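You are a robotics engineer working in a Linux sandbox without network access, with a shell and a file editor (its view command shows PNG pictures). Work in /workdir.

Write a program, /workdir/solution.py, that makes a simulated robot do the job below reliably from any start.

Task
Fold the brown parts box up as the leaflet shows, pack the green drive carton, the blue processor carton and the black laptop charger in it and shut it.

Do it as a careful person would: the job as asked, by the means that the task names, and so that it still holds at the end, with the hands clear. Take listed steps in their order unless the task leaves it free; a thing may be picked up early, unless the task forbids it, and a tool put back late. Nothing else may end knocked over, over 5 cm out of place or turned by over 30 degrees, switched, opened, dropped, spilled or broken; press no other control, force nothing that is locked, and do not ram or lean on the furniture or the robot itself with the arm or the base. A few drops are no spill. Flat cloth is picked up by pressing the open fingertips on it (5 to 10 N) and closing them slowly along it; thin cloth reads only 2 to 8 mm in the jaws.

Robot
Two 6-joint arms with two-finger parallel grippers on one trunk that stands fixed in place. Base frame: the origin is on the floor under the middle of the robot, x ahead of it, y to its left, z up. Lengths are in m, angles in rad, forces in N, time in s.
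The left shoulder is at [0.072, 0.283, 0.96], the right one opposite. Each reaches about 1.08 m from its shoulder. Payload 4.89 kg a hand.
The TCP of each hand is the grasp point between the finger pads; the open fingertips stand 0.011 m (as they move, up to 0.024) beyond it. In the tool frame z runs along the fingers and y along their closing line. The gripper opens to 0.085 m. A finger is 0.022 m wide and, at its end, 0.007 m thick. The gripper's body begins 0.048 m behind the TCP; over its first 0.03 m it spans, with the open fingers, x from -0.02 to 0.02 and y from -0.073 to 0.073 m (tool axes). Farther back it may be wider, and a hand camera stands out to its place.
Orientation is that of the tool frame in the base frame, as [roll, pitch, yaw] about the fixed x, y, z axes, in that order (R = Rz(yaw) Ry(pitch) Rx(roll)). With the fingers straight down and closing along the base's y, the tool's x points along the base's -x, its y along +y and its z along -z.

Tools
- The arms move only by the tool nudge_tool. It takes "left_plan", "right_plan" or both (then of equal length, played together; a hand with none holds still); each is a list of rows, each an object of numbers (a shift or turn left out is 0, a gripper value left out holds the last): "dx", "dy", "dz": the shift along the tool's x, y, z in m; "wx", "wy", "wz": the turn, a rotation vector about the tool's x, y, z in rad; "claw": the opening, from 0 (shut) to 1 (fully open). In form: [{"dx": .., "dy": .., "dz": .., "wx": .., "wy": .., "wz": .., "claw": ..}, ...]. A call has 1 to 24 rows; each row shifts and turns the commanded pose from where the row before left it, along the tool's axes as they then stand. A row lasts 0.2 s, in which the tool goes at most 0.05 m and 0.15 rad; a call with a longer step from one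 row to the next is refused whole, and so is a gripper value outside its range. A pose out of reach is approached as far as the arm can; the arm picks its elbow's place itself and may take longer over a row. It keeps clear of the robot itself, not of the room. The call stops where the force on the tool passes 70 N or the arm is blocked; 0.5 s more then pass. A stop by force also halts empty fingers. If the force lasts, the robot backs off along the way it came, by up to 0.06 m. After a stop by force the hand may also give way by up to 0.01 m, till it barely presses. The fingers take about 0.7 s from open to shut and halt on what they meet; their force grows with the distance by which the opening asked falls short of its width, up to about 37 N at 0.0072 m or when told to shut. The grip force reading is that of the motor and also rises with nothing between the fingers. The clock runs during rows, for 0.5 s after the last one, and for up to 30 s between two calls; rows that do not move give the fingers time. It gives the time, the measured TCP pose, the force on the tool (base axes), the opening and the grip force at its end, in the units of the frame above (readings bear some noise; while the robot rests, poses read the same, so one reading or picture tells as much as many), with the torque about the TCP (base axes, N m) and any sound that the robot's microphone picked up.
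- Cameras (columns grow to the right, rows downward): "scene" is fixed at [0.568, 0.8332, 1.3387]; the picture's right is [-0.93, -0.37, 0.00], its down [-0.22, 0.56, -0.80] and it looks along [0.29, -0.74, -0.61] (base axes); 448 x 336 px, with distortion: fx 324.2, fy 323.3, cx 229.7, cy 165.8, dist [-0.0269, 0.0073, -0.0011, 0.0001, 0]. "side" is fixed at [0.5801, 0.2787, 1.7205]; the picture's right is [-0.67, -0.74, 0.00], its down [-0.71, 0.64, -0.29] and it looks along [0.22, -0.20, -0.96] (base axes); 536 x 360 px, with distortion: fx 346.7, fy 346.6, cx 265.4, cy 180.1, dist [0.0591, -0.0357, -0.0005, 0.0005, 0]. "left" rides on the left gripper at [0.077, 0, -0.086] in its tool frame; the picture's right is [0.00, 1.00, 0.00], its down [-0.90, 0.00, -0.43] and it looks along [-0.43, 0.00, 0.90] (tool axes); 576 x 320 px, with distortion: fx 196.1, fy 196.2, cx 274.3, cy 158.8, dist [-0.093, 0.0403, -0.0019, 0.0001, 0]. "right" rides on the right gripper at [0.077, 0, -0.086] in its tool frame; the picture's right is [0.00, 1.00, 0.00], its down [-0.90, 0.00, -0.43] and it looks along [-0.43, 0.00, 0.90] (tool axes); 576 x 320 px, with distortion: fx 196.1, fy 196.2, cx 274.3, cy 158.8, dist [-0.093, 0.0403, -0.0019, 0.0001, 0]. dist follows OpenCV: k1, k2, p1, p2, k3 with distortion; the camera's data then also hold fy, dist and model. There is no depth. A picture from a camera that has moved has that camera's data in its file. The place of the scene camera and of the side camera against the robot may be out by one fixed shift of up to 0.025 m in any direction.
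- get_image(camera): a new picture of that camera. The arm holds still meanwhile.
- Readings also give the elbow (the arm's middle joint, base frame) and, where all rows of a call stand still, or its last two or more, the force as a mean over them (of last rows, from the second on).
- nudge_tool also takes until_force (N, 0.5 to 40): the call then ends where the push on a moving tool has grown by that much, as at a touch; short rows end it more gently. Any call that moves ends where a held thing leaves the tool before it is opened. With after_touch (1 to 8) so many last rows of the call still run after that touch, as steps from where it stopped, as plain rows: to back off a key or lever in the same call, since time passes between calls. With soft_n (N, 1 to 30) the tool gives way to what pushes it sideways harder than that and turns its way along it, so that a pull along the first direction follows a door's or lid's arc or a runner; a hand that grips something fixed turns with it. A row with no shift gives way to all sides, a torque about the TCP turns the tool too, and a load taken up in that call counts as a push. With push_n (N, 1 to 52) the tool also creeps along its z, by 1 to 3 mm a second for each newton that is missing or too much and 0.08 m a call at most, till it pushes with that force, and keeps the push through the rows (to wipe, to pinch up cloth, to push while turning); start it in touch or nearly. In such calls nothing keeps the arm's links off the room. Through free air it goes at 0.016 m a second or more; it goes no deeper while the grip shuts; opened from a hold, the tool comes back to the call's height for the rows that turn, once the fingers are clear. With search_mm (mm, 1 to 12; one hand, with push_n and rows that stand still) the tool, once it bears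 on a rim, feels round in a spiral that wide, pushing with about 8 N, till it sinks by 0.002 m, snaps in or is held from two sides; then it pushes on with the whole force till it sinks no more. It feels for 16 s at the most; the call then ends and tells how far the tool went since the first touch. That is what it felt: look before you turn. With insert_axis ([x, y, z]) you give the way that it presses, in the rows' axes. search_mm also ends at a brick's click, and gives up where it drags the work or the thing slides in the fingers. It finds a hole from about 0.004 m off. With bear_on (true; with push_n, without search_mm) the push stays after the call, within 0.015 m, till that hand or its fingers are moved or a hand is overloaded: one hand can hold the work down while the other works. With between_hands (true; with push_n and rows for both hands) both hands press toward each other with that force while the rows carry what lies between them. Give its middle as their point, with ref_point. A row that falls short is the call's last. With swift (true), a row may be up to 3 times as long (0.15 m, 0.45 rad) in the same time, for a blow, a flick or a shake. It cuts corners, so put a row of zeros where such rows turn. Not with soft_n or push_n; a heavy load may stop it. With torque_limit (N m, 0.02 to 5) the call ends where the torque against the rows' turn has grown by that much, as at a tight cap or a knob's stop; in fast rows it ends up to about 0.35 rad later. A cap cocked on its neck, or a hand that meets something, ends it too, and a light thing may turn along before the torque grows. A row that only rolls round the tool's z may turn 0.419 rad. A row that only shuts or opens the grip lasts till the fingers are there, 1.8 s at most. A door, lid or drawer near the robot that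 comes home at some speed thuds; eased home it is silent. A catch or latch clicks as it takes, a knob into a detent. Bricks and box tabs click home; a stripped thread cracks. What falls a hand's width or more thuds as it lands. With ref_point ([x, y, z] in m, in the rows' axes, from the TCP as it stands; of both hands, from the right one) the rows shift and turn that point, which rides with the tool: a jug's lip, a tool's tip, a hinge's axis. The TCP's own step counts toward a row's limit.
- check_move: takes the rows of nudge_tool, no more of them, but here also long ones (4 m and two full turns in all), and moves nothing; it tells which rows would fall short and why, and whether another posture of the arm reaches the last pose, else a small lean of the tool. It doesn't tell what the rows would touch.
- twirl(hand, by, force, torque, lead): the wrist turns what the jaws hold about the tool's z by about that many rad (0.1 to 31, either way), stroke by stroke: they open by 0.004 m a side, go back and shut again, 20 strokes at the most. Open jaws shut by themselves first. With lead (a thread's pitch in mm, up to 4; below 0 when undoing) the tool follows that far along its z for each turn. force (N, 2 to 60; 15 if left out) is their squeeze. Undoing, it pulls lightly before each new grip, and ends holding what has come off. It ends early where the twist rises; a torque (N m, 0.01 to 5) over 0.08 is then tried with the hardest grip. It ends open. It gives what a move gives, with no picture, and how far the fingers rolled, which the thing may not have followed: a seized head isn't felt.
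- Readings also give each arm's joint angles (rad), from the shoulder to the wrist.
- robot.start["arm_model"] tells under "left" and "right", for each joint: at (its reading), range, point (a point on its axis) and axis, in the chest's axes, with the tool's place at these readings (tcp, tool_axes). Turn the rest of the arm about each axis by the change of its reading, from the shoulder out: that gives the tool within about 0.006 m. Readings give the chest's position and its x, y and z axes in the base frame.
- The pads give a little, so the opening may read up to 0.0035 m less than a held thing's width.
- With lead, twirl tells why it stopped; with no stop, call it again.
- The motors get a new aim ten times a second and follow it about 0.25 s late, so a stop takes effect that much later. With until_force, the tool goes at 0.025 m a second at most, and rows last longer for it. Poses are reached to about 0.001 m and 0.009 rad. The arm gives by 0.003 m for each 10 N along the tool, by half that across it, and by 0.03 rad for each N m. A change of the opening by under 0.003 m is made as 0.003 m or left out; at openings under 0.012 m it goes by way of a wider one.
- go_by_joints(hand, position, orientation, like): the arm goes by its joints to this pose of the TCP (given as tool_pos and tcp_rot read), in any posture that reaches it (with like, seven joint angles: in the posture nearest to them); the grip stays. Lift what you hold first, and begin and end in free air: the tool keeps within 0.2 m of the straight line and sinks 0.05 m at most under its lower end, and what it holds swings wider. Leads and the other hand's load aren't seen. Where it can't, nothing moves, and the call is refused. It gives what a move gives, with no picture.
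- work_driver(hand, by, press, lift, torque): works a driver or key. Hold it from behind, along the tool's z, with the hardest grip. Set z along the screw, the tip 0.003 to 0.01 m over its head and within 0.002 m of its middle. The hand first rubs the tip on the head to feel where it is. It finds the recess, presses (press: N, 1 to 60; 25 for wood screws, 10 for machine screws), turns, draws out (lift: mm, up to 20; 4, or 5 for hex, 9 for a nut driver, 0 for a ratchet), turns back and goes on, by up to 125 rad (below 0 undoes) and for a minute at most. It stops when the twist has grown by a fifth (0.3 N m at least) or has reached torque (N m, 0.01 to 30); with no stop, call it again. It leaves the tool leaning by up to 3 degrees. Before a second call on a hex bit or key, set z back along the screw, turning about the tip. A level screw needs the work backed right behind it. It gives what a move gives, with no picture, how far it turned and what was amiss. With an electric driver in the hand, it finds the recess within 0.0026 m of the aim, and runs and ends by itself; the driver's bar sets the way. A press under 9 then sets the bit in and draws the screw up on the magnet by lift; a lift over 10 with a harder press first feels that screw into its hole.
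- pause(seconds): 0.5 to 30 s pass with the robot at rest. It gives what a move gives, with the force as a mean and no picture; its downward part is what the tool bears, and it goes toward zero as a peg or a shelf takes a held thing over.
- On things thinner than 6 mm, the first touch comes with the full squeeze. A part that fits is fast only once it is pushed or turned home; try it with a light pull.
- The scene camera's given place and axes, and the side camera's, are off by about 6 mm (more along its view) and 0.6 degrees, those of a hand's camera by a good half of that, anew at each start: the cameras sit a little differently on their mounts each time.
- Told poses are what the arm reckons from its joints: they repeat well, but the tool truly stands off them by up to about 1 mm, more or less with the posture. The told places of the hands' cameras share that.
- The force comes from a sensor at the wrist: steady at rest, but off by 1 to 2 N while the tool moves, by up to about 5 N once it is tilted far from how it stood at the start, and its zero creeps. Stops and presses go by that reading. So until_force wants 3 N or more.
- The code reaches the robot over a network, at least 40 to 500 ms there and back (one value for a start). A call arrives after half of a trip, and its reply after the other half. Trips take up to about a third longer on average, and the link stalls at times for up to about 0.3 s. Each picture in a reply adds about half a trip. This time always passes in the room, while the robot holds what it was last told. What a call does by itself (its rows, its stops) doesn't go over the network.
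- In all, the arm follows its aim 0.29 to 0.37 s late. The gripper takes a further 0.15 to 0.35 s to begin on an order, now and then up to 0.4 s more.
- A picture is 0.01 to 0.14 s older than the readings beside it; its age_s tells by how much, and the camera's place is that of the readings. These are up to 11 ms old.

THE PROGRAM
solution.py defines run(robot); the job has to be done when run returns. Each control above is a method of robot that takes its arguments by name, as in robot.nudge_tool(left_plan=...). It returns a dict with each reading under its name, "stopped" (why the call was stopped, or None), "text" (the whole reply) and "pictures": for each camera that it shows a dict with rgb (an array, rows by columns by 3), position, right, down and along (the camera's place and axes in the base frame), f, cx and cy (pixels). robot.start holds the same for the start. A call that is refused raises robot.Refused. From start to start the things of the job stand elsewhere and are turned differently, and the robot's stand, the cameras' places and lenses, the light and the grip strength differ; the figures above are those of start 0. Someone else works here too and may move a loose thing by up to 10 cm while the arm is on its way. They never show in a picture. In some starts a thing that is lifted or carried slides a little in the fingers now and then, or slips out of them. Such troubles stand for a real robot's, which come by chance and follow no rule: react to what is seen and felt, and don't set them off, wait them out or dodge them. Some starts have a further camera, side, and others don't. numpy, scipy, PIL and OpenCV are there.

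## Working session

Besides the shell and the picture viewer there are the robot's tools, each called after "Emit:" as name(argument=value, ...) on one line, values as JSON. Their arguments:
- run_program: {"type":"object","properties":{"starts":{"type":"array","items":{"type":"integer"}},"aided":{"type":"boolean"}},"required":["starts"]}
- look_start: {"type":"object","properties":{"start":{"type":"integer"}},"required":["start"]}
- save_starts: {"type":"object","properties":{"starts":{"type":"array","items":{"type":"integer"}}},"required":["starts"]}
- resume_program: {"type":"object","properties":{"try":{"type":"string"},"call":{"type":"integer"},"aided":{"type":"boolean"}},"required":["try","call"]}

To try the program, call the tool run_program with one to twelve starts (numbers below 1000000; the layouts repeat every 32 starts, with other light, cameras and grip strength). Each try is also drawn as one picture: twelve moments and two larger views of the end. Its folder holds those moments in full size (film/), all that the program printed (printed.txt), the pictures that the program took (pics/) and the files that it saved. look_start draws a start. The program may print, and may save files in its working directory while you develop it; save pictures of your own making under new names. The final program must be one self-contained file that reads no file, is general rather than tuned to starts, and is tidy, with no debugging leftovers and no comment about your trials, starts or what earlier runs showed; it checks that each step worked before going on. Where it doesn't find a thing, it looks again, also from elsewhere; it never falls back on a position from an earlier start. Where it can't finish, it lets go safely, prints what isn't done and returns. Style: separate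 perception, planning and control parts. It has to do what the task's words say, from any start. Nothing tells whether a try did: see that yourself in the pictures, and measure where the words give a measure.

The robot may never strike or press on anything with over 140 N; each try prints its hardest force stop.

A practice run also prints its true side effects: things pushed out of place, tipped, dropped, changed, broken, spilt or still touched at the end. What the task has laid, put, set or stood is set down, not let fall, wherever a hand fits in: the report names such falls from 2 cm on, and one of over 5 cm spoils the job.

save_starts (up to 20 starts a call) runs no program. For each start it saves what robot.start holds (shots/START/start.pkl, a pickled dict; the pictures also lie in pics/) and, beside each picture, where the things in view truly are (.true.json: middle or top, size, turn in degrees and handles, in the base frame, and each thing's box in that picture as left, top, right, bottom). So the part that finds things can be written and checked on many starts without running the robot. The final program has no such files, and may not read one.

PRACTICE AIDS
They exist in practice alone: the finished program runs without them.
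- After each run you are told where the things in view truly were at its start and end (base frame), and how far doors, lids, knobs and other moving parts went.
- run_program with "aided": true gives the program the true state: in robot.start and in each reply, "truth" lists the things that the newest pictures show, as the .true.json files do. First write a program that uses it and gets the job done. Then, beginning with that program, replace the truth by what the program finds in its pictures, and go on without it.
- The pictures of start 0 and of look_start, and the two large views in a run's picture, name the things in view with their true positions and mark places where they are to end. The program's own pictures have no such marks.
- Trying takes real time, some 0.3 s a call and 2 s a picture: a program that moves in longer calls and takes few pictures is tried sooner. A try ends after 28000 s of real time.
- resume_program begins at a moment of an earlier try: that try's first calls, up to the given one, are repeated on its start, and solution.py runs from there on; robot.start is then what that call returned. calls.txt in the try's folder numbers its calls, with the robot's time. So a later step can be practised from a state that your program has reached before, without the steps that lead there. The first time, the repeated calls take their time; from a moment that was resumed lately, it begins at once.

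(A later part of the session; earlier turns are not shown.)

```bash
cd /workdir; cat dev/src/5_job.py
```

```text
# ======================================================================================
# The job
# ======================================================================================

TRIES = 3
PACKING_TRIES = 6
SAFE_HEIGHT = 125.0
LOOKOUTS = {'left': Way([0, 200, 220], attitude(-90), FULL_GAP), 'right': Way([0, -110, 200], attitude(90), FULL_GAP)}
BENCH_LOOKOUTS = [Way([x, y, 240], attitude(yaw), FULL_GAP)
                  for x, y, yaw in ((130, 110, 90), (90, 150, 0), (130, 260, 90), (150, 190, 45))]
TRAY_LOOKOUTS = [Way([x, y, z], attitude(yaw), FULL_GAP)
                 for x, y, z, yaw in ((60, -90, 230, 0), (20, -20, 230, 0), (50, -110, 160, 0), (0, 10, 230, 90))]
FALL_LOOKOUTS = [Way([x, y, 150], attitude(yaw), FULL_GAP) for x, y, yaw in (
    (55, -85, 0), (55, 75, 0), (-85, 45, 90), (85, 45, 90),
    (-20, -40, 0), (-20, 60, -90), (-60, 100, 0), (-100, -40, 0))]
PARKED = {'left': Way([0, 340, 220], attitude(-90)), 'right': Way([-10, -280, 220], attitude(90))}


class Job:
    """The steps of the job, and what is known of the bench, the box and the things."""

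    def __init__(self, robot):
        chest = np.array(robot.start['chest position'])
        self.arms = {side: Arm(robot.start['arm_model'][side], chest) for side in SIDES}
        self.hands = Hands(robot, self.arms)
        self.bench = self.box = self.clearance = self.packing_place = None
        self.bends, self.things = {}, {}
        self.packed, self.tumbled = set(), set()
        self.astray = None          # about where the thing being packed is, if it doesn't lie flat on the bench

    def steps(self):
        return [
            ('find the flat box', self.survey),
            ("slide it to the bench's edge", self.slide_blank),
            ('fold up the near side wall', partial(self.fold_side, 'near side', NEAR)),
            ('fold up the far side wall', partial(self.fold_side, 'far side', FAR)),
            ('fold in the far back ear', partial(self.fold_ear, 'far back ear', FAR, 1)),
            ('fold in the near back ear', partial(self.fold_ear, 'near back ear', NEAR, 1)),
            ('fold in the far front ear', partial(self.fold_ear, 'far front ear', FAR, -1)),
            ('fold in the near front ear', partial(self.fold_ear, 'near front ear', NEAR, -1)),
            ('raise the front wall', self.raise_front),
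            ('roll the front wall over the ears', self.roll_front),
            ("lock the front wall's tabs", self.lock_front),
            ('draw the tray toward the things', self.shift_tray),
            ('raise the back wall', self.raise_back),
            ("fold the lid's near wing", partial(self.fold_lid_edge, wing_crease('near wing', NEAR), 160)),
            ("fold the lid's far wing", partial(self.fold_lid_edge, wing_crease('far wing', FAR), 160)),
            ("fold the lid's flap", partial(self.fold_lid_edge, flap_crease(), 185)),
            ('set the tray level again', self.level_tray),
            *[(f'pack the {thing.name}', partial(self.pack, thing)) for thing in THINGS],
            ('push the box fully onto the bench', self.push_in),
            ('shut the lid', self.shut),
        ]

    def attempt(self, step):
        """Does a step. After a setback the hands let go, the box is found anew and the step is begun again."""
        tries = PACKING_TRIES if getattr(step, 'func', None) == self.pack else TRIES
        for number in range(tries):
            try:
                if number and self.bends:
                    self.inspect(*SIDES)
                return step()
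            except Setback as setback:
                if number == tries - 1:
                    raise
                print(f'Trying again, as {setback}.')
                self.let_go()

    def let_go(self):
        """Eases the grips and lifts the hands clear."""
        frame = self.box or Frame(0.0, 0.0, BENCH_HEIGHT, 0.0)
        for side in SIDES:
            with suppress(Setback, self.hands.robot.Refused):
                self.hands.release(side, frame)
                self.hands.draw_out(side, frame)
                self.hands.rise(side, frame, SAFE_HEIGHT)

    # ---- Looking ----

    def look_from(self, frame, **ways):
        self.hands.hover(frame, **ways)
        return [self.hands.look(side) for side in ways]

    def survey(self):
        """Finds the bench, the blank, the things and the free room, and corrects the cameras' mounts."""
        level = Frame(0.0, 0.0, BENCH_HEIGHT, 0.0)
        wide = []
        for x, y, z in ((640, 90, 290), (560, 30, 340), (660, 170, 360)):
            wide = self.look_from(level, left=Way([x, y + 240, z], attitude(), FULL_GAP),
                                  right=Way([x, y - 240, z], attitude(), FULL_GAP))
            with suppress(Setback):
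                self.bench = find_bench(wide, BENCH_HEIGHT)
                self.box = find_blank(wide, self.bench).frame
                break
        else:
            raise Setback("the bench and the flat box aren't in view")
        close = self.look_from(self.bench, left=Way([170, 560, 240], attitude(-90), FULL_GAP),
                               right=Way([130, 100, 240], attitude(90), FULL_GAP))
        self.box = calibrate([(self.box, wide), (find_blank(close, self.bench).frame, close)], self.hands.mounts)[-1]
        self.bench = fit_bench(wide + close, self.bench)
        self.spot_things(wide + close)
        self.clearance = Clearance(wide + close, self.bench, self.box, self.things)
        self.packing_place = packing_place(self.clearance, self.bench)

    def refind_blank(self, views):
        """Tells by how far the flat blank is off where it was thought to be."""
        fit = fit_box(views, self.box, {})
        if support(fit) < 0.6:
            fit = find_blank(views, self.bench)
        error, self.box = self.box.place_of(fit.frame), fit.frame
        return np.linalg.norm(error)

    def inspect(self, *sides, bent=None):
        """Checks the box with these hands' cameras, and with both if one leaves a doubt."""
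        if len(sides) == 1:
            with suppress(Setback):
                return self.check_box(sides, bent or {})
        return self.check_box(SIDES, bent or {})

    def check_box(self, sides, bent):
        """Finds the box's place anew, and checks that the hinges in `bent` are bent at least about so."""
        for side in sides:
            self.hands.rise(side, self.box, 170 if 'back' in self.bends else SAFE_HEIGHT)
        views = self.look_from(self.box, **{side: LOOKOUTS[side] for side in sides})
        fit = find_box(views, self.box, {**self.bends, **bent})
        self.box = fit.frame
        for name, bend in bent.items():
            if not looks_bent(views, self.box, {**fit.bends, name: bend}, name):
                raise Setback(f"the {name} hasn't stayed folded")
        self.bends.update(bent, **{name: fit.bends[name] for name in ('floor', 'back', 'lid') if name in fit.bends})

    def find(self, views, thing, area, x_span, y_span):
        return find_thing(views, thing, area, x_span, y_span, print_up=thing not in self.tumbled)

    def spot_things(self, views):
        """Notes the things that these views show on the bench, and gives them."""
        seen = {thing: self.find(views, thing, self.bench, (0, 460), (0, 700))
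                for thing in THINGS if thing not in self.packed}
        seen = {thing: frame for thing, frame in seen.items()
                if frame and not (self.bends and in_tray(self.box, frame))}
        self.things.update(seen)
        return seen

    def tour(self, frame, lookouts):
        """The right camera's view from each of these lookouts that is within reach."""
        self.hands.rise('right', self.bench, 100)
        for way in lookouts:
            if self.arms['right'].leeway(self.bench, frame, [way]) > 0:
                yield self.look_from(frame, right=way)[0]

    def locate(self, thing):
        """Finds the thing on the bench, after laying it there again if it has gone astray."""
        if self.astray is not None:
            self.recover(thing)
        elif not any(thing in self.spot_things([view]) for view in self.tour(self.bench, BENCH_LOOKOUTS)):
            self.astray = self.things.get(thing, self.box).origin
            raise Setback(f"the {thing.name} isn't in view")

    def still_there(self, thing, frame, way):
        """Looks at the thing from a waypoint over it, and corrects its place. Tells whether that was near."""
        last = self.things[thing]
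        for aside in (0, -55):
            views = self.look_from(frame, right=way.moved(aside * way.turn[:, 0] + abs(aside) / 2 * UP))
            seen = self.find(views, thing, last, (-140, 140), (-140, 140))
            if seen:
                self.things[thing] = seen
                x, y, yaw = last.place_of(seen)
                return np.hypot(x, y) < 8 and abs(wrap(yaw, thing.period)) < 10
        self.locate(thing)
        return False

    def examine(self, thing):
        """The pose of the middle of the thing that has gone astray, from views all round it."""
        for x, y, _ in (self.astray, self.box.origin, self.bench.world([130, 120, 0])):
            area = Frame(x, y, self.bench.z, self.bench.yaw)
            views = list(itertools.islice(self.tour(area, FALL_LOOKOUTS), 4))
            middle = find_fallen(views, thing, area, self.box) if len(views) > 1 else None
            if middle:
                return middle
        self.astray = None
        raise Setback(f"the {thing.name} isn't in view")

    # ---- Sliding the blank ----

    def slide_blank(self):
        """Brings the blank to where its near side overhangs the bench, so that fingers get under it."""
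        goal = folding_place(self.clearance, self.bench)
        for _ in range(14):
            start = self.bench.place_of(self.box)
            x, y, yaw = self.bench.child(*goal).place_of(self.box)
            if abs(x) < 6 and abs(y) < 12 and abs(yaw) < 4 and abs(x + 160 * np.radians(yaw)) < 8:
                break
            stops = plan_slide(self.clearance, start, goal)
            self.drag(stops[:max(2, np.argmax(np.append(abs(stops[:, 2] - start[2]) > 42, True)))])
        else:
            raise Setback("the blank doesn't follow the fingers")
        self.inspect(*SIDES)

    def drag(self, stops):
        """Presses two fingertips on the blank and takes it through the stops."""
        hands, bench = self.hands, self.bench
        paths = plan_drag(self.arms, bench, stops)

        def at(index, z, gap=0.0):
            return {side: path[index].at_height(z)._replace(gap=gap) for side, path in paths.items()}

        if self.refind_blank(self.look_from(bench, **at(0, 110, FULL_GAP))) > 12:
            return
        hands.hover(bench, **at(0, 60))
        hands.hover(bench, **at(0, 40))
        if not hands.move(bench, **at(0, -15), step=5, until_force=4):
            raise Setback("the fingers don't find the blank")
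        hands.move(bench, **at(0, -2), step=3)
        if min(hands.force(side, bench)[2] for side in SIDES) < 5:
            raise Setback("the fingers don't bear on the blank")
        felt = hands.way('left', bench).tip[2] - CARD
        hands.move(bench, **{side: [way.at_height(felt - 2) for way in path] for side, path in paths.items()}, step=6)
        hands.move(bench, **at(-1, 30), step=10)
        self.box = bench.child(*stops[-1], z=felt)
        self.bench = bench.child(0, 0, z=felt)
        self.refind_blank(self.look_from(bench, **at(-1, 150, FULL_GAP)))

    # ---- Folding ----

    def bite(self, crease, z, force):
        """Sets the left fingertip against a flat panel's edge.

        Gives the crease as felt and the depth of the bite, which is None if the panel stands up already.
        """
        hands, box = self.hands, self.box
        first = crease.at_edge(0, 5, z)
        hands.move(box, left=[crease.beside(z + 1.5), crease.at_edge(0, 0, z + 1), first], step=3)
        depth = 5 + hands.press('left', box, first, -crease.out, force, 9)
        if hands.force('left', box) @ crease.out < 0.4 * force:
            return crease, None
        felt = (hands.way('left', box).tip - crease.at_edge(0, 0, z).tip) @ crease.out
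        return crease._replace(hinge=crease.hinge + felt * crease.out), depth + felt

    def prise(self, crease):
        """On the bench there is no getting under an edge, so friction lifts the panel till it keeps a set."""
        hands, box = self.hands, self.box
        for force in (16, 18, 21):
            felt, depth = self.bite(crease, -2.5, force)
            if depth is None:
                return crease, None
            hands.move(box, left=[felt.at_edge(angle, depth + angle / 25, -2.5 * max(1 - angle / 20, 0))
                                  for angle in np.linspace(0, 38, 7)[1:]])
            lifted = hands.force('left', box) @ crease.out > 4
            hands.move(box, left=[felt.beside(25).moved(3 * crease.out), felt.beside(1.5)])
            if lifted:
                return felt, depth
        raise Setback(f'the {crease.name} slips off the fingertip')

    def bend(self, crease):
        """The left fingertip bends a flat panel over, while the right hand holds the box down."""
        hands, box, out = self.hands, self.box, crease.out
        overhangs = out[0] < 0
        hands.rise('left', box, 100)
        hands.hover(box, left=[crease.beside(100), crease.beside(-10 if overhangs else 5)])
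        if overhangs:
            start, low = 0, -10
            crease, depth = self.bite(crease, low - 1, 12)
        else:
            start, low = 12, 1 - crease.length * np.sin(np.radians(12))
            crease, depth = self.prise(crease)
            hands.move(box, left=crease.at_edge(start, 5, low - 1), step=4)
        hands.move(box, left=[crease.at_edge(angle, 5, low) for angle in np.linspace(start, 65, 12)])
        if depth is not None and hands.force('left', box) @ out < 1.5:
            raise Setback(f'the {crease.name} slipped off the fingertip')
        aim = crease.over + 3
        hands.move(box, left=[crease.on_face(angle) for angle in np.linspace(80, aim, 10)], step=6)
        for _ in range(3):
            missing = crease.over - crease.bend_at(hands.way('left', box).tip)
            if missing < 1:
                break
            aim += 1.6 * missing
            hands.move(box, left=crease.on_face(aim), step=3)
        hands.wait(15)
        easing = [crease.on_face(angle) for angle in (125, 105, 85)]
        clear = easing[-1].moved(22 * out)
        hands.move(box, left=easing + [clear, clear.moved(45 * UP)], step=12)
        self.inspect('left', bent={crease.name: crease.rest})

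    def hold_floor(self, side):
        if side == 'right':
            self.hands.hold('right', self.box, (0, -50, 7), attitude(0, 30, -90), 45)
        else:
            self.hands.hold('left', self.box, (-10, 35, 7), attitude(0, 30, 90), 35)

    def hold_tray(self):
        self.hands.hold('right', self.box, (0, -5, 8), attitude(90, 22, -90), 35)
< truncated lines 294-354 >
... -70, 55])])
        hands.move(box, right=[wide.moved([0, -65, 0]), wide.moved([0, -35, 3])], step=10)
        hands.move(box, right=[wide.moved([0, -15, 2]), wide], step=6, settle=2)
        for slopes in ((-23, 0), (0, 25), (25, 50), (50, 70)):
            hands.move(box, right=[pliers_way(slope) for slope in np.linspace(*slopes, 5)[1:]], settle=1)
        hands.move(box, right=front_pinch(-12).moved(2 * Y).asking(28), settle=2)
        hands.move(box, right=front_pinch(-12), settle=4)
        for stroke in range(28):
            hands.move(box, right=front_pinch((-6, 0, 6, 0)[stroke % 4], 20 - stroke / 4).asking(7.5), settle=3)
            if hands.clicks >= clicks + 2:
                break
        hands.move(box, right=front_pinch().asking(7.5), settle=1)
        hands.move(box, right=front_pinch().asking(30), settle=3)
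        hands.move(box, right=front_pinch(z=120).asking(30), step=15)
        if hands.clicks < clicks + 2:
            raise Setback("the tabs haven't clicked in")
        self.bends.update(top=80, inner=99)
        self.inspect('right', bent={'front': 90})

    def pinch_front(self, side, way):
        self.hands.hover(self.box, **{side: way.drawn_back(88).asking(35)})
        self.hands.move(self.box, **{side: way.asking(35)}, step=15)
        self.hands.move(self.box, **{side: way}, settle=3)
        if not 6 < self.hands.gap(side) < 14:
            raise Setback("the front wall isn't between the fingers")

    def unpinch_front(self, side, way):
        self.hands.move(self.box, **{side: way.asking(30)}, settle=3)
        self.hands.move(self.box, **{side: way.drawn_back(88).asking(30)}, step=20)

    def shift_tray(self):
        """Takes the tray by its front wall to the packing place."""
        if self.hands.bearing:
            self.inspect(*self.hands.bearing)
        goal = self.bench.child(*self.packing_place)
        if np.any(abs(goal.place_of(self.box)) > (6, 20, 4)):
            way = front_pinch(z=22).moved(-Y)
            self.pinch_front('right', way)
            self.hands.move(goal, right=way, step=6, settle=2)
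            self.box = goal
            self.unpinch_front('right', way)
            self.inspect(*SIDES)
        if np.any(abs(goal.place_of(self.box)) > (8, 25, 6)):
            raise Setback("the tray didn't follow the fingers")

    def raise_back(self):
        """A slanting fingertip hooks under the back wall's overhanging end and swings it up."""
        self.shift_tray()
        hands, box = self.hands, self.box
        self.hold_tray()
        outside = back_hook(0).moved([-35, 0, -4])
        hands.hover(box, left=[outside.at_height(130), outside])
        if hands.move(box, left=[back_hook(0).moved(-4 * UP)] + [back_hook(angle) for angle in np.linspace(0, 84, 14)],
                      step=5, until_force=25):
            raise Setback('the back wall jams')
        hands.wait(5)
        hands.move(box, left=[back_hook(angle) for angle in np.linspace(84, 20, 8)[1:]])
        clear = back_hook(20).moved(-55 * X)._replace(turn=attitude(10, 35, 190))
        hands.move(box, left=[back_hook(20).moved(-25 * X), clear], step=12)
        self.inspect('left', bent={'back': 35})

    def fold_lid_edge(self, crease, hold_y):
        """The right fingertip presses the lid flat on the bench; the empty tray tips up meanwhile."""
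        spot = (0, hold_y, 7)
        leans = [attitude(toward + 90, lean, toward)
                 for lean, toward in ((30, -90), (30, -110), (35, -120), (42, -125))]
        turn = self.arms['right'].first_within_reach(self.bench, self.box, leans,
                                                     lambda at: [Way(np.add(spot, 100 * UP), at)])
        self.hands.hold('right', self.box, spot, turn, 45)
        self.bend(crease)

    def level_tray(self):
        """Takes the tray by its front wall and lowers it, if it has stayed tipped."""
        self.inspect(*SIDES)
        if self.bends['floor'] > 5:
            ways = [tipped(front_pinch(z=30).moved(-Y), tilt) for tilt in np.linspace(self.bends['floor'], 0, 12)]
            self.hands.hover(self.box, left=Way([0, 100, 220], attitude()), right=PARKED['right'])
            self.pinch_front('left', ways[0])
            self.hands.move(self.box, left=ways)
            self.unpinch_front('left', ways[-1])
            self.hands.rise('left', self.box, 200)
            self.inspect(*SIDES)
        if self.bends['floor'] > 5:
            raise Setback('the tray is still tipped')

    # ---- Packing ----

    def obstacles(self, thing):
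        return ([(frame, other.corners) for other, frame in self.things.items() if other != thing]
                + [(self.box, corners) for corners in TRAY_OBSTACLES])

    def solids(self, thing):
        ground = slab(rectangle(0, 600, 0, 900), -50) + CARD * UP
        return ([(frame, slab(other.corners, other.height)) for other, frame in self.things.items() if other != thing]
                + [(self.box, block) for block in TRAY_WALLS + [OPEN_LID]] + [(self.bench, ground)])

    def pack(self, thing):
        """Finds the thing, draws it nearer if need be, and puts it in the tray."""
        self.hands.hover(self.box, left=PARKED['left'])
        self.locate(thing)
        for _ in range(8):
            grasp = plan_grasp(self.arms['right'], self.bench, thing, self.things[thing], self.obstacles(thing))
            if grasp is None:
                self.fetch(thing)
            elif self.still_there(thing, grasp.frame, Way(np.array([0, 0, 85]), attitude(), grasp.gap)):
                return self.transfer(thing, grasp)
        raise Setback(f'the {thing.name} cannot be had')

    def fetch(self, thing):
        """Draws the thing to where it can be grasped."""
        hands, bench = self.hands, self.bench
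        plan = plan_fetch(self.arms['right'], bench, self.box, thing, self.things[thing], self.obstacles(thing),
                          self.solids(thing))
        if plan is None:
            raise Setback(f'the {thing.name} is hemmed in')
        goal, turn = plan

        def top():
            return Way(bench.local(self.things[thing].world(thing.height * UP)), turn)

        hands.move(bench, right=Way(np.array([140, 150, 170]), turn))
        if self.still_there(thing, bench, top().moved(70 * UP)):
            self.draw(top(), bench.local(goal.origin))
            hands.move(bench, right=Way(np.array([140, 150, 170]), turn))
            self.locate(thing)

    def draw(self, top, goal):
        """Sets a fingertip on a thing's top and draws it over to a place in the bench's frame."""
        hands, bench = self.hands, self.bench
        hands.hover(bench, right=[top.moved(70 * UP), top.moved(30 * UP)])
        touched = hands.move(bench, right=top.moved(-8 * UP), step=5, until_force=3)
        way = hands.way('right', bench)
        if touched and way.tip[2] < top.tip[2] + 14:
            way = way.moved(hands.press('right', bench, way, -UP, 7, 6) * -UP)
            hands.move(bench, right=top._replace(tip=goal).at_height(way.tip[2]), step=8)
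        hands.rise('right', bench, top.tip[2] + 75)

    def transfer(self, thing, grasp):
        """Takes the thing to its berth in the tray, and looks whether it lies well there."""
        frame, berth = self.things[thing], berth_of(thing, self.box)
        source = frame.child(0, 0, round(frame.place_of(grasp.frame)[2] / 90) * 90)
        self.grip(thing, source, grasp.gap)
        self.deliver(thing, [source, self.box.child(20, -60, 90), berth], source)
        for view in self.tour(self.box, TRAY_LOOKOUTS):
            seen = self.find([view], thing, berth, (-68, 68), (-68, 68))
            if seen and well_packed(thing, self.box, seen):
                self.things[thing], self.astray = seen, None
                return self.packed.add(thing)
        raise Setback(f"the {thing.name} doesn't lie well in the tray")

    def deliver(self, thing, route, retreat):
        """Lifts the held thing, carries it along the route and sets it down at its end, or else at `retreat`."""
        held = self.hands.way('right', self.bench)._replace(gap=thing.grip, asked=holding(thing).asked)
        try:
            self.hands.move(self.bench, right=held.moved(50 * UP), step=20, carrying=True)
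            self.carry(thing, *route)
            self.set_down(thing, route[-1])
        except Setback:
            if self.holds(thing):
                self.hands.rise('right', self.bench, thing.grip_height + CARRY_HEIGHT + 10, holding(thing).asked)
                self.carry(thing, retreat)
                self.set_down(thing, retreat)
            raise
        finally:
            self.astray = self.hands.pose('right')[0]

    def holds(self, thing):
        return thing.grip - thing.squeeze + 0.9 < self.hands.gap('right') < thing.grip + 2.5

    def grip(self, thing, spot, gap):
        hands, way = self.hands, holding(thing).asking(gap)
        above = way.at_height(thing.height + 42)
        hands.hover(spot, right=[way.at_height(thing.height + 65), above])
        if not hands.move(spot, right=way, step=5, until_force=4):
            hands.move(spot, right=holding(thing), settle=4)
            if self.holds(thing):
                return
            hands.move(spot, right=way, settle=3)
        hands.move(spot, right=above, step=12)
        raise Setback(f"the fingers don't get round the {thing.name}")

    def carry(self, thing, *spots):
        """Takes the held thing over these spots, one after the other."""
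        ways = [holding(thing)._replace(tip=self.bench.local(spot.origin), turn=attitude(spot.yaw - self.bench.yaw))
                .at_height(thing.grip_height + CARRY_HEIGHT) for spot in spots]
        self.hands.move(self.bench, right=ways, step=25, carrying=True)

    def set_down(self, thing, spot):
        """Lowers the held thing till it touches, and lets go of it."""
        hands, way = self.hands, holding(thing)._replace(turn=attitude(0, thing.slant, -90))
        hands.hover(spot, right=way.at_height(thing.grip_height + CARRY_HEIGHT))
        if not self.holds(thing):
            raise Setback(f'the {thing.name} has left the fingers')
        hands.move(spot, right=way.at_height(1), step=5, until_force=3, carrying=True)
        way = way.at_height(hands.way('right', spot).tip[2]).asking(thing.grip + (7 if in_tray(self.box, spot) else 20))
        if way.tip[2] > thing.grip_height + 13 and in_tray(self.box, spot):
            raise Setback(f"the {thing.name} doesn't go down")
        hands.move(spot, right=way, settle=3)
        hands.move(spot, right=way.drawn_back(85), step=12)

    def recover(self, thing):
        """Gets a thing that has fallen, or lies badly in the tray, to lie flat on the bench."""
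        bench, arm = self.bench, self.arms['right']
        self.tumbled.add(thing)
        for _ in range(5):
            middle = self.examine(thing)
            self.astray = middle.origin
            low = bench.local(middle.origin)[2] < thing.height / 2 + 9
            if low and abs(middle.turn[2, 2]) > 0.975 and not in_tray(self.box, middle):
                self.things[thing], self.astray = level_under(middle, bench), None
                return
            rescue = plan_rescue(arm, bench, thing, middle, self.solids(thing))
            if rescue:
                turned, grasp = rescue
                spot = free_spot(arm, bench, self.box, turned, self.obstacles(thing))
                self.grip(turned, grasp.frame, grasp.gap)
                self.deliver(turned, [level_under(grasp.frame, bench), spot], spot)
            else:
                self.loosen(thing, middle)
        raise Setback(f"the {thing.name} won't lie flat")

    def loosen(self, thing, middle):
        """Draws a thing that cannot be grasped a little way off the tray's walls."""
        top = self.bench.local(middle.origin + min(thing.size / 2 / np.maximum(abs(middle.turn[2]), 0.01)) * UP)
        inward = self.bench.local(self.box.origin) - top
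        inward *= [1, 1, 0] / max(np.hypot(*inward[:2]), 1)
        self.draw(Way(top, attitude(45)), top + inward * (25 if in_tray(self.box, middle) else -35))

    # ---- Shutting ----

    def push_in(self):
        """Both open fingertips push the near side wall till the box no longer hangs over the edge."""
        hands, bench = self.hands, self.bench
        x, y, _ = bench.place_of(self.box)
        way = Way(np.array([-HALF_WIDTH - CARD / 2 - FLANK, 0, 14]), attitude(), FULL_GAP)
        outside = way.moved(-14 * X)
        hands.hover(self.box, right=[outside.at_height(SAFE_HEIGHT), outside.at_height(70)])
        hands.move(self.box, right=outside, step=15)
        goal = bench.child(max(x, HALF_WIDTH + 14), y)
        hands.move(goal, right=way, step=5, settle=1)
        self.box = goal
        hands.move(goal, right=[outside, outside.at_height(SAFE_HEIGHT)], step=20)
        self.inspect(*SIDES)
        if bench.place_of(self.box)[0] < HALF_WIDTH + 4:
            raise Setback("the box didn't follow the fingers")

    def shut(self):
        """The left finger swings the lid over; the right one first steadies the box and then tucks the flap in."""
        hands, box = self.hands, self.box
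        swing, lower, tuck, home = shutting_ways()
        hands.hold('right', box, (0, -83, 54), attitude(90, 30, -90), 20)
        behind = swing[0].moved(25 * Y)
        hands.hover(box, left=[behind.at_height(220), behind])
        self.bends.update(back=55, lid=25)
        if hands.move(box, left=swing, step=8, until_force=9):
            raise Setback("the lid's wings catch on the walls")
        aside = hands.way('right', box).moved([0, -25, 16])
        hands.aim['right'] = hands.pose('right')
        hands.hover(box, right=[aside.moved(25 * Y), aside, tuck[0].moved(-28 * Y)], step=8)
        hands.move(box, right=tuck[0], step=5)
        if hands.move(box, left=lower, right=tuck, step=4, until_force=12):
            raise Setback("the lid's flap catches on the front wall")
        hands.move(box, right=[aside, aside.moved([0, -20, 60])], step=12)
        hands.move(box, left=home, step=4)
        hands.press('left', box, home[-1], -UP, 8, 12)
        if hands.force('left', box)[2] < 4 or hands.way('left', box).tip[2] > home[-1].tip[2] + 4:
            raise Setback("the lid doesn't go down")
        hands.wait(15)
        hands.move(box, left=home[-1].moved(8 * UP), step=1.5)
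        self.bends.update(back=88, lid=91)
        self.inspect(*SIDES)
        if self.bends['back'] + self.bends['lid'] < 173:
            raise Setback("the lid has sprung open again")


def run(robot):
    job = Job(robot)
    steps = job.steps()
    for number, (_, step) in enumerate(steps):
        try:
            job.attempt(step)
        except Exception as trouble:
            job.let_go()
            print(f'Stopped, as {trouble}. Not done: ' + '; '.join(title for title, _ in steps[number:]) + '.')
            return
    print('The box is folded, packed and shut.')
```

```bash
cd /workdir; sed -n 292,356p dev/src/5_job.py; cat dev/src/4_control.py
```

```text
    def hold_tray(self):
        self.hands.hold('right', self.box, (0, -5, 8), attitude(90, 22, -90), 35)

    def fold_side(self, name, side):
        self.hold_floor('right')
        self.bend(side_crease(name, side))

    def fold_ear(self, name, side, end):
        """Sweeps the ear round and pinches it against its side wall, from where it springs back square."""
        hands = self.hands
        if end > 0:
            hand, turn, pinch = 'left', attitude(-90), 12
            self.hold_floor('right')
        else:
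            if 'right' in hands.bearing:
                self.inspect('right')
            leans = [attitude(90, lean, -110) for lean in (10, 15, 20, 25, 30)]
            turn = self.arms['right'].first_within_reach(self.bench, self.box, leans,
                                                         lambda at: ear_ways(side, end, at)[0])
            hand, pinch = 'right', 15
            self.hold_floor('left')
        inward, outward = ear_ways(side, end, turn)
        hands.hover(self.box, **{hand: [inward[0].at_height(SAFE_HEIGHT), inward[0]]})
        hands.move(self.box, **{hand: inward}, step=12, settle=1)
        hands.move(self.box, **{hand: inward[-1].asking(pinch)}, settle=4)
        hands.move(self.box, **{hand: [inward[-1]] * 3 + outward}, step=12)
        self.inspect(hand, bent={name: 88})

    def raise_front(self):
        """The level right hand takes the front wall's overhanging end and swings it up."""
        hands, box = self.hands, self.box
        self.hold_floor('left')
        tipping = [Way([-70, -166, 130], attitude(), 25), Way([-90, -166, 130], about(Y, -45) @ attitude(-45), 25),
                   Way([-110, -166, 70], LEVEL, 25)]
        hands.hover(box, right=tipping + [front_grip(0, 0, 25, -106)])
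        hands.move(box, right=front_grip(0, 0, 25), step=10)
        hands.move(box, right=front_grip(0, 0, 5.5), settle=4)
        hands.move(box, right=[front_grip(front, 4, 5.5) for front in np.linspace(0, 90, 14)[1:]]
                   + [front_grip(90, top, 5.5) for top in np.linspace(4, 40, 6)[1:]])
        hands.wait(5)
        hands.move(box, right=[front_grip(90 - 40 * share, 40 - 22 * share, 5.5) for share in np.linspace(0, 1, 8)[1:]])
        hands.move(box, right=[front_grip(50, 18, 24)] * 6 + [front_grip(50, 18, 24, -102)], step=15)
        hands.hover(box, right=[Way([-106, -150, 150], about(Y, -60) @ attitude()), Way([0, -175, 150], attitude())])
        self.inspect('right', bent={'front': 51, 'top': 13})

    def roll_front(self):
        hands, box = self.hands, self.box
        self.hold_floor('left')
        inward, outward = roll_ways()
        hands.hover(box, right=[inward[0].at_height(160), inward[0]])
        hands.move(box, right=inward, step=9)
        if hands.force('right', box)[2] < 3:
            raise Setback("the front wall doesn't bear against the fingertip")
        hands.wait(5)
        hands.move(box, right=outward, step=12)
        self.inspect('right', bent={'front': 52, 'top': 57, 'inner': 10})

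    def lock_front(self):
        """The fingers close on both layers of the front wall like pliers, and rock till the tabs click in."""
        hands, box = self.hands, self.box
        self.hold_floor('left')
        wide, clicks = pliers_way(-23), hands.clicks
        hands.hover(box, right=[wide.moved([0, -70, 100]), wide.moved([0, -70, 55])])
        hands.move(box, right=[wide.moved([0, -65, 0]), wide.moved([0, -35, 3])], step=10)
        hands.move(box, right=[wide.moved([0, -15, 2]), wide], step=6, settle=2)


# ======================================================================================
# Control
# ======================================================================================

SIDES = ('left', 'right')
ROWS_A_CALL = 24
STIFFNESS = 2.5             # N per mm by which a pressing hand is commanded on


class Hands:
    """Moves the two hands through waypoints, and reads their forces and cameras."""

    def __init__(self, robot, arms):
        self.robot, self.arms, self.reply = robot, arms, robot.start
        self.aim = {side: self.pose(side) for side in SIDES}
        self.zero = {side: np.zeros(3) for side in SIDES}
        self.mounts = {side: np.zeros(6) for side in SIDES}
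        self.bearing = {}
        self.clicks = 0

    def pose(self, side):
        return (1000 * np.array(self.reply[side + '_tool_pos']),
                Rotation.from_euler('xyz', self.reply[side + '_tcp_rot']).as_matrix())

    def gap(self, side):
        return float(np.clip(1000 * self.reply[side + '_finger_gap'], 0, FULL_GAP))

    def way(self, side, frame):
        """Where the hand is, as a waypoint."""
        tcp, turn = self.pose(side)
        return Way(frame.local(tcp + tip_reach(self.gap(side)) * turn[:, 2]), frame.turn.T @ turn, self.gap(side))

    def force(self, side, frame):
        """The force on the hand since it last hovered."""
        return (np.array(self.reply[side + '_contact_force']) - self.zero[side]) @ frame.turn

    def look(self, side):
        picture = self.robot.get_image(camera=side)['pictures'][side]
        return View(picture, self.mounts[side], *self.pose(side), self.gap(side))

    def wait(self, seconds):
        self.take(self.robot.pause(seconds=seconds))

    def take(self, reply):
        self.reply = reply
        self.clicks += sum(line.count('click') for line in reply['text'].splitlines() if 'heard' in line)

    def move(self, frame, left=None, right=None, step=40.0, settle=0, carrying=False, **options):
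        """Takes the hands through waypoints, by at most `step` a row. Tells whether a touch ended it."""
        paths = {side: [ways] if isinstance(ways, Way) else list(ways)
                 for side, ways in zip(SIDES, (left, right)) if ways is not None}
        self.bearing = {side: spot for side, spot in self.bearing.items() if side not in paths}
        count = max(map(len, paths.values()))
        goals = [{side: (*tool_pose(frame, way), min((way.gap if way.asked is None else way.asked) / FULL_GAP, 1))
                  for side, way in zip(paths, (ways[min(i, len(ways) - 1)] for ways in paths.values()))}
                 for i in range(count)]
        goals += goals[-1:] * settle
        interruptions = 0
        while goals:
            goals = self.subdivide(goals, step)
            batch, goals = goals[:ROWS_A_CALL], goals[ROWS_A_CALL:]
            self.take(self.robot.nudge_tool(**{side + '_plan': self.rows(side, batch) for side in paths}, **options))
            stopped = self.reply['stopped']
            for side in paths:
                self.aim[side] = self.pose(side) if stopped else batch[-1][side][:2]
            short = [side for side in paths if any(f'{side} hand out of reach' in key for key in self.reply)]
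            if short and not self.nearly_there(short, batch[-1]):
                raise Setback(f'the {short[0]} hand cannot reach there')
            if not stopped:
                continue
            if 'left the tool' in stopped and carrying:
                raise Setback('the thing slipped out of the fingers')
            if 'left the tool' in stopped and interruptions < 4:
                row = re.search(r'row (\d+)', stopped)
                goals = batch[int(row.group(1)) - 1 if row else -1:] + goals
                interruptions += 1
            elif 'until_force' in options and 'as much as was asked' in stopped:
                return True
            else:
                raise Setback(stopped)
        return False

    def nearly_there(self, sides, goal):
        for side in sides:
            self.aim[side] = self.pose(side)
        return all(np.linalg.norm(self.aim[side][0] - goal[side][0]) < 6 for side in sides)

    def subdivide(self, goals, step):
        """Puts poses between the goals, so that each is one row from the last."""
        last, poses, stops = dict(self.aim), [], []
        for before, goal in zip([last] + goals, goals):
            if any(np.trace(before[side][1].T @ goal[side][1]) < 2 for side in goal):
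                stops.append({side: self.arms[side].halfway(before[side], goal[side]) for side in goal})
            stops.append(goal)
        for goal in stops:
            shift = {side: goal[side][0] - last[side][0] for side in goal}
            twist = {side: Rotation.from_matrix(last[side][1].T @ goal[side][1]).as_rotvec() for side in goal}
            count = int(np.ceil(max([1.0] + [np.linalg.norm(by) / step - 1e-6 for by in shift.values()]
                                    + [np.linalg.norm(by) / 0.14 - 1e-6 for by in twist.values()])))
            for share in np.arange(1, count + 1) / count:
                poses.append({side: (last[side][0] + share * shift[side],
                                     last[side][1] @ Rotation.from_rotvec(share * twist[side]).as_matrix(),
                                     goal[side][2]) for side in goal})
            last.update(goal)
        return poses

    def rows(self, side, poses):
        (tcp, turn), rows = self.aim[side], []
        for pose in poses:
            values = [*turn.T @ (pose[side][0] - tcp) / 1000,
                      *Rotation.from_matrix(turn.T @ pose[side][1]).as_rotvec(), pose[side][2]]
            rows.append({key: round(float(value), 7)
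                         for key, value in zip(('dx', 'dy', 'dz', 'wx', 'wy', 'wz', 'claw'), values)})
            tcp, turn = pose[side][:2]
        return rows

    def hover(self, frame, left=None, right=None, step=40.0):
        """Goes to rest in free air; there the commanded pose and the force's zero are read anew."""
        self.move(frame, left, right, step, settle=2)
        for side, ways in zip(SIDES, (left, right)):
            if ways is not None:
                self.aim[side] = self.pose(side)
                self.zero[side] = np.array(self.reply[side + '_contact_force'])

    def press(self, side, frame, way, direction, force, travel):
        """Shifts the hand from `way` along `direction` till it presses with `force`. Gives the shift."""
        shift = 0.0
        for _ in range(4):
            missing = force + self.force(side, frame) @ direction
            wanted = float(np.clip(shift + missing / STIFFNESS, -travel, travel))
            if abs(missing) < 0.7 + 0.1 * force or wanted == shift:
                break
            shift = wanted
            self.move(frame, **{side: way.moved(shift * direction)}, step=2)
        return shift

    def hold(self, side, frame, spot, turn, force):
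        """Bears down on a spot with the shut fingers, and stays so while the other hand works."""
        if self.bearing.get(side) == spot and self.force(side, frame)[2] > 0.6 * force:
            return
        way = Way(np.array(spot, float), turn)
        self.rise(side, frame, way.tip[2] + 90)
        self.move(frame, **{side: way.moved(100 * UP)})
        self.hover(frame, **{side: way.moved(15 * UP)}, step=15)
        self.move(frame, **{side: way}, step=8)
        eased = [way.moved(-by * X) for by in (0, 0, 0, 0, 0, 1.3, 2.7, 4, 4, 4, 4)]
        self.move(frame, **{side: eased}, push_n=force, bear_on=True, insert_axis=[float(v) for v in turn.T @ -UP])
        if self.force(side, frame)[2] < 0.6 * force or abs(self.way(side, frame).tip[2] - way.tip[2] + 3) > 9:
            raise Setback("the hand doesn't bear on the box")
        self.bearing[side] = spot

    def rise(self, side, frame, height, opening=None):
        """Goes straight up to this height if the hand is lower, or at least to above the walls."""
        way = self.way(side, frame).asking(opening)
        if way.tip[2] < height - 12:
            self.aim[side] = self.pose(side)
            bears = side in self.bearing
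            try:
                self.hover(frame, **{side: way.at_height(height + 16 * bears)}, step=10 if bears else 40)
            except Setback:
                if self.way(side, frame).tip[2] < 95:
                    raise

    def draw_out(self, side, frame):
        """Draws a low, slanting hand back, as it may be under something."""
        way = self.way(side, frame)
        if way.turn[2, 2] > -0.7 and way.tip[2] < 100 and way.turn[0, 2] > 0.6:
            self.aim[side] = self.pose(side)
            self.move(frame, **{side: way.moved(-50 * X)}, step=10)

    def release(self, side, frame):
        """Opens fingers that grip something by a little."""
        if self.gap(side) > 2 and self.reply[side + '_finger_force'] > 3:
            self.aim[side] = self.pose(side)
            self.move(frame, **{side: self.way(side, frame).asking(self.gap(side) + 12)}, settle=3)
```

```bash
cd /workdir; cat dev/src/1_shapes.py; grep -n "def shutting_ways" -A48 dev/src/3_planning.py; grep -n "class Crease" -A60 dev/src/3_planning.py
```

```text
"""Fold the parts box, pack the two cartons and the charger in it and shut it.

The file has five parts: shapes, perception, planning, control and the job.
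Lengths are in mm, angles in degrees and forces in N, except at the robot's interface.

The box's frame lies on the bench under the middle of its floor, with y toward the lid.
The bench's frame lies at its near right corner, with x away from the robot.
"""
import itertools
import re
from collections import namedtuple
from contextlib import suppress
from functools import partial

import cv2
import numpy as np
from scipy.optimize import differential_evolution, least_squares
from scipy.spatial.transform import Rotation

# ======================================================================================
# Shapes
# ======================================================================================

X, Y, UP = np.eye(3)


class Setback(Exception):
    """A step did not work out."""


def about(axis, angle):
    """The matrix of a turn about an axis."""
    return Rotation.from_rotvec(np.radians(angle) * np.asarray(axis, float)).as_matrix()


def wrap(angle, period=360.0):
    return (angle + period / 2) % period - period / 2


def spoke(out, angle):
    """The level direction `out`, raised by `angle`."""
    return np.cos(np.radians(angle)) * out + np.sin(np.radians(angle)) * UP


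def rectangle(x0, x1, y0, y1):
    return [(x0, y0), (x1, y0), (x1, y1), (x0, y1)]


def along_outline(corners, spacing):
    """Evenly spread points (z = 0) on a polygon's edges, and the edges' directions there."""
    corners = np.c_[np.array(corners, float), np.zeros(len(corners))]
    points, directions = [], []
    for start, end in zip(corners, np.roll(corners, -1, axis=0)):
        length = np.linalg.norm(end - start)
        count = int(np.ceil(length / spacing))
        points.append(start + np.outer((np.arange(count) + 0.5) / count, end - start))
        directions.append(np.tile((end - start) / length, (count, 1)))
    return np.vstack(points), np.vstack(directions)


def tip_reach(gap):
    """How far the fingertips stand beyond the TCP: they swing back as they open."""
    return np.sqrt(57.5 ** 2 - (gap / 2 - 5.6) ** 2) - 33.5


def finger_sections(gap, side):
    """The corners of sections through a finger at its tip, its joint and its knuckle, in the tool's frame."""
    half, end = gap / 2, tip_reach(gap)
    return np.array([[(x, side * y, z) for x in (-flank, flank) for y in span] for flank, span, z in (
        (11, (half, half + 7), end), (14, (half, half + 24), end - 40), (19, (half, half + 24), end - 48),
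        (20, (5, 74), -66))])


class Axes:
    """An origin and a turn, given in the robot's base frame."""

    def world(self, points):
        return np.asarray(points, float) @ self.turn.T + self.origin

    def local(self, points):
        return (np.asarray(points, float) - self.origin) @ self.turn


class Pose(Axes, namedtuple('Pose', 'origin turn')):
    """Axes that may lie any way."""


class Frame(Axes, namedtuple('Frame', 'x y z yaw')):
    """Level axes."""

    @property
    def origin(self):
        return np.array(self[:3])

    @property
    def turn(self):
        return about(UP, self.yaw)

    def child(self, x, y, yaw=0.0, z=0.0):
        """The frame that lies at this place in this frame."""
        return Frame(*self.world([x, y, z]), self.yaw + yaw)

    def place_of(self, other):
        """x, y and yaw of another frame in this one."""
        return np.append(self.local(other.origin)[:2], wrap(other.yaw - self.yaw))


# The blank. Hinges lie in the middle of the card's thickness.
CARD = 3.0
HALF_WIDTH, HALF_DEPTH, WALL = 91.5, 76.5, 51.0
EAR_HINGE, WALL_TOP, LID, LID_HALF_WIDTH, TUCK = 73.1, 7.0, 143.0, 87.0, 42.0
LID_HINGE = HALF_DEPTH + WALL
FLAP_HINGE = LID_HINGE + LID
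NEAR, FAR = -1, 1

Panel = namedtuple('Panel', 'parent hinge out corners')


def make_panels():
    """The panels of the flat blank, each with the hinge to its parent and the direction away from that."""
    def across(parent, hinge, end, half_width, end_half_width):
        corners = [(-half_width, hinge), (half_width, hinge), (end_half_width, end), (-end_half_width, end)]
        return Panel(parent, hinge * Y, np.sign(hinge) * Y, corners)

    roll = LID_HINGE + WALL_TOP
    panels = {
        'floor': Panel(None, HALF_DEPTH * Y, -Y, rectangle(-HALF_WIDTH, HALF_WIDTH, -HALF_DEPTH, HALF_DEPTH)),
        'front': across('floor', -HALF_DEPTH, -LID_HINGE, HALF_WIDTH, HALF_WIDTH),
        'top': across('front', -LID_HINGE, -roll, 88.5, 88.5),
        'inner': across('top', -roll, -184.0, 88.5, 86.0),
        'back': across('floor', HALF_DEPTH, LID_HINGE, HALF_WIDTH, HALF_WIDTH),
        'lid': across('back', LID_HINGE, FLAP_HINGE, LID_HALF_WIDTH, LID_HALF_WIDTH),
        'flap': across('lid', FLAP_HINGE, FLAP_HINGE + TUCK, 82.0, 71.0),
    }
    wing = [(87, 133), (100, 140), (115, 157), (129, 181), (129, 248), (87, 264)]
    for name, side in (('near', NEAR), ('far', FAR)):
        def mirrored(corners):
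            return [(side * x, y) for x, y in corners]

        wall = rectangle(HALF_WIDTH, HALF_WIDTH + WALL, -EAR_HINGE, EAR_HINGE)
        panels[name + ' side'] = Panel('floor', side * HALF_WIDTH * X, side * X, mirrored(wall))
        panels[name + ' wing'] = Panel('lid', side * LID_HALF_WIDTH * X, side * X, mirrored(wing))
        panels[name + ' tab'] = Panel('inner', -184.0 * Y, -Y, mirrored(rectangle(33, 67, -187, -184)))
        for place, end, tip in (('front', -1, 133.0), ('back', 1, 131.0)):
            ear = [(94.5, EAR_HINGE), (141, EAR_HINGE), (141, tip - 20), (131, tip), (94.5, tip)]
            panels[f'{name} {place} ear'] = Panel(name + ' side', end * EAR_HINGE * Y, end * Y,
                                                  mirrored([(x, end * y) for x, y in ear]))
    return panels


PANELS = make_panels()
BLANK_MIDDLE = 63.0


def folded(name, bends, points):
    """Where points of a panel of the flat blank are once the hinges are bent by `bends`.

    A bend of the floor tips the whole box over the floor's back edge.
    """
    while name:
        panel = PANELS[name]
        if bends.get(name):
            pivot = panel.hinge + CARD / 2 * UP
            points = (points - pivot) @ about(np.cross(panel.out, UP), bends[name]).T + pivot
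        name = panel.parent
    return points


def slab(corners, height):
    """The corners of a polygon that is drawn up to a height."""
    return np.array([(x, y, z) for z in (0.0, height) for x, y in corners], float)


TRAY_WALLS = [slab(rectangle(*span), WALL + CARD) for span in (
    (-93, -89, -78, 75), (89, 93, -78, 75), (-93, 93, -78, -68), (-93, -32, 71, 75), (32, 93, 71, 75))]


class Thing(namedtuple('Thing', 'name colour length width height rounding grip squeeze grip_height berth slant',
                       defaults=(0.0,))):
    """A thing to pack. It is gripped over its `grip` side, which then lies along the box's x."""

    @property
    def corners(self):
        return rectangle(-self.length / 2, self.length / 2, -self.width / 2, self.width / 2)

    @property
    def size(self):
        return np.array([self.length, self.width, self.height])

    @property
    def block(self):
        """The corners, from the middle."""
        return slab(self.corners, self.height) - self.height / 2 * UP

    @property
    def period(self):
        """The least turn that leaves its shape as it was."""
        return 90.0 if self.length == self.width else 180.0

    @property
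    def grip_yaw(self):
        """The hand's yaw in the thing's frame."""
        return 0.0 if self.grip == self.width else 90.0


THINGS = (
    Thing('green drive carton', 'green', 100.0, 40.0, 18.0, 0.0, 40.0, 2.5, 6.0, (-42.0, 2.0)),
    Thing('blue processor carton', 'blue', 55.0, 55.0, 20.0, 0.0, 55.0, 2.5, 7.0, (28.0, 33.0)),
    Thing('black laptop charger', 'black', 72.0, 44.0, 26.0, 2.2, 72.0, 6.0, 11.0, (28.0, -28.0)),
)
486:def shutting_ways():
487-    """The left finger's way till the wings are in; both fingers' ways till the flap is in; the left one's way home."""
488-    swing = [lid_push(*stop) for stop in (
489-        (15, 0, 141, 22, 18), (28, 2, 141, 26, 18), (38, 8, 142, 30, 16), (45, 13, 142, 30, 14), (55, 20, 142, 30, 10),
490-        (65, 22, 130, 30), (75, 26, 105, 28), (85, 34, 90, 25), (90, 45, 90, 20), (90, 55, 100, 18), (90, 62, 106, 16))]
491-    lower = [lid_push(90, lid, radius, 15) for lid, radius in ((62, 106), (69, 112), (74, 117), (78, 120))]
492-    tuck = [flap_push(*stop) for stop in ((62, 111, 33), (69, 111, 30), (74, 108, 24), (78, 102, 17))]
493-    home = [lid_push(90, lid, radius, 15) for lid, radius in ((82, 122), (86, 124), (90, 125))]
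494-    return swing, lower, tuck, home
371:class Crease(namedtuple('Crease', 'name hinge out length turn over radius rest')):
372-    """Waypoints for a fingertip that bends a flat panel up and over its hinge.
373-
374-    Card springs back, so the panel is pressed to the angle `over`, at `radius`, to `rest` at about a right angle.
375-    """
376-
377-    def beside(self, z):
378-        return Way(self.hinge + self.out * (self.length + FLANK + 6) + z * UP, self.turn)
379-
380-    def at_edge(self, angle, bite, z):
381-        return Way(self.hinge + FLANK * self.out + (self.length - bite) * spoke(self.out, angle) + z * UP, self.turn)
382-
383-    def on_face(self, angle):
384-        return Way(self.hinge + FLANK * self.out + self.radius * spoke(self.out, angle)
385-                   + CARD / 2 * (UP + spoke(self.out, angle - 90)), self.turn)
386-
387-    def bend_at(self, tip):
388-        run, rise = (tip - self.hinge) @ self.out - FLANK, tip[2] - CARD / 2
389-        return np.degrees(np.arctan2(rise, run) + CARD / 2 / np.hypot(run, rise))
390-
391-
392-def side_crease(name, side):
393-    return Crease(name, side * HALF_WIDTH * X + 35 * Y, side * X, WALL, attitude(), 148, 40, 89)
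394-
395-
396-def wing_crease(name, side):
397-    return Crease(name, side * LID_HALF_WIDTH * X + 230 * Y, side * X, TUCK, attitude(), 148, 33, 88)
398-
399-
400-def flap_crease():
401-    return Crease('flap', FLAP_HINGE * Y, Y, TUCK, attitude(-90), 136, 33, 81)
402-
403-
404-def ear_ways(side, end, turn):
405-    """The open fingers sweep an ear round till they straddle it and its side wall. Gives the way in and out."""
406-    gap, low = 42.0, 18.0
407-
408-    def way(inward, outward, z=low):
409-        return Way(np.array([side * (HALF_WIDTH - inward), end * (EAR_HINGE + outward), z]), turn, gap)
410-
411-    def sin_cos(angle):
412-        return np.sin(np.radians(angle)), np.cos(np.radians(angle))
413-
414-    sweep = [way(44 * sin - 1.5 * cos - 12 - gap / 2, 44 * cos + 1.5 * sin + FLANK)
415-             for sin, cos in map(sin_cos, (-25, 0, 15, 30, 45, 60, 75, 90))]
416-    for radius, (sin, cos) in zip((33, 35, 38), map(sin_cos, (105, 120, 135))):
417-        sweep.append(way(radius * sin + 1 - gap / 2, radius * cos + 1.5 + FLANK))
418-    beside = [way(-80 + gap / 2, 44, z)._replace(gap=0.0) for z in (80, low)]
419-    return beside + sweep[:1] * 3 + sweep + [way(2.5, -22)], sweep[:5:-1] + [way(8, 30, 80)]
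420-
421-
422-LEVEL = about(Y, -83) @ attitude(-90)       # a little downward, or the wrist meets its stop
423-
424-
425-def front_grip(front, top, gap, x=-74.0):
426-    """The level hand, round the overhanging end of the inner wall, with the front wall and its top so bent."""
427-    inner = front + top + (4 if top else 0)
428-    point = (-HALF_DEPTH * Y + CARD / 2 * UP + WALL * spoke(-Y, front) + WALL_TOP * spoke(-Y, front + top)
429-             + 32 * spoke(-Y, inner))
430-    return Way(point + x * X - 0.8 * spoke(-Y, inner + 90), about(X, -inner) @ LEVEL, gap)
431-
```

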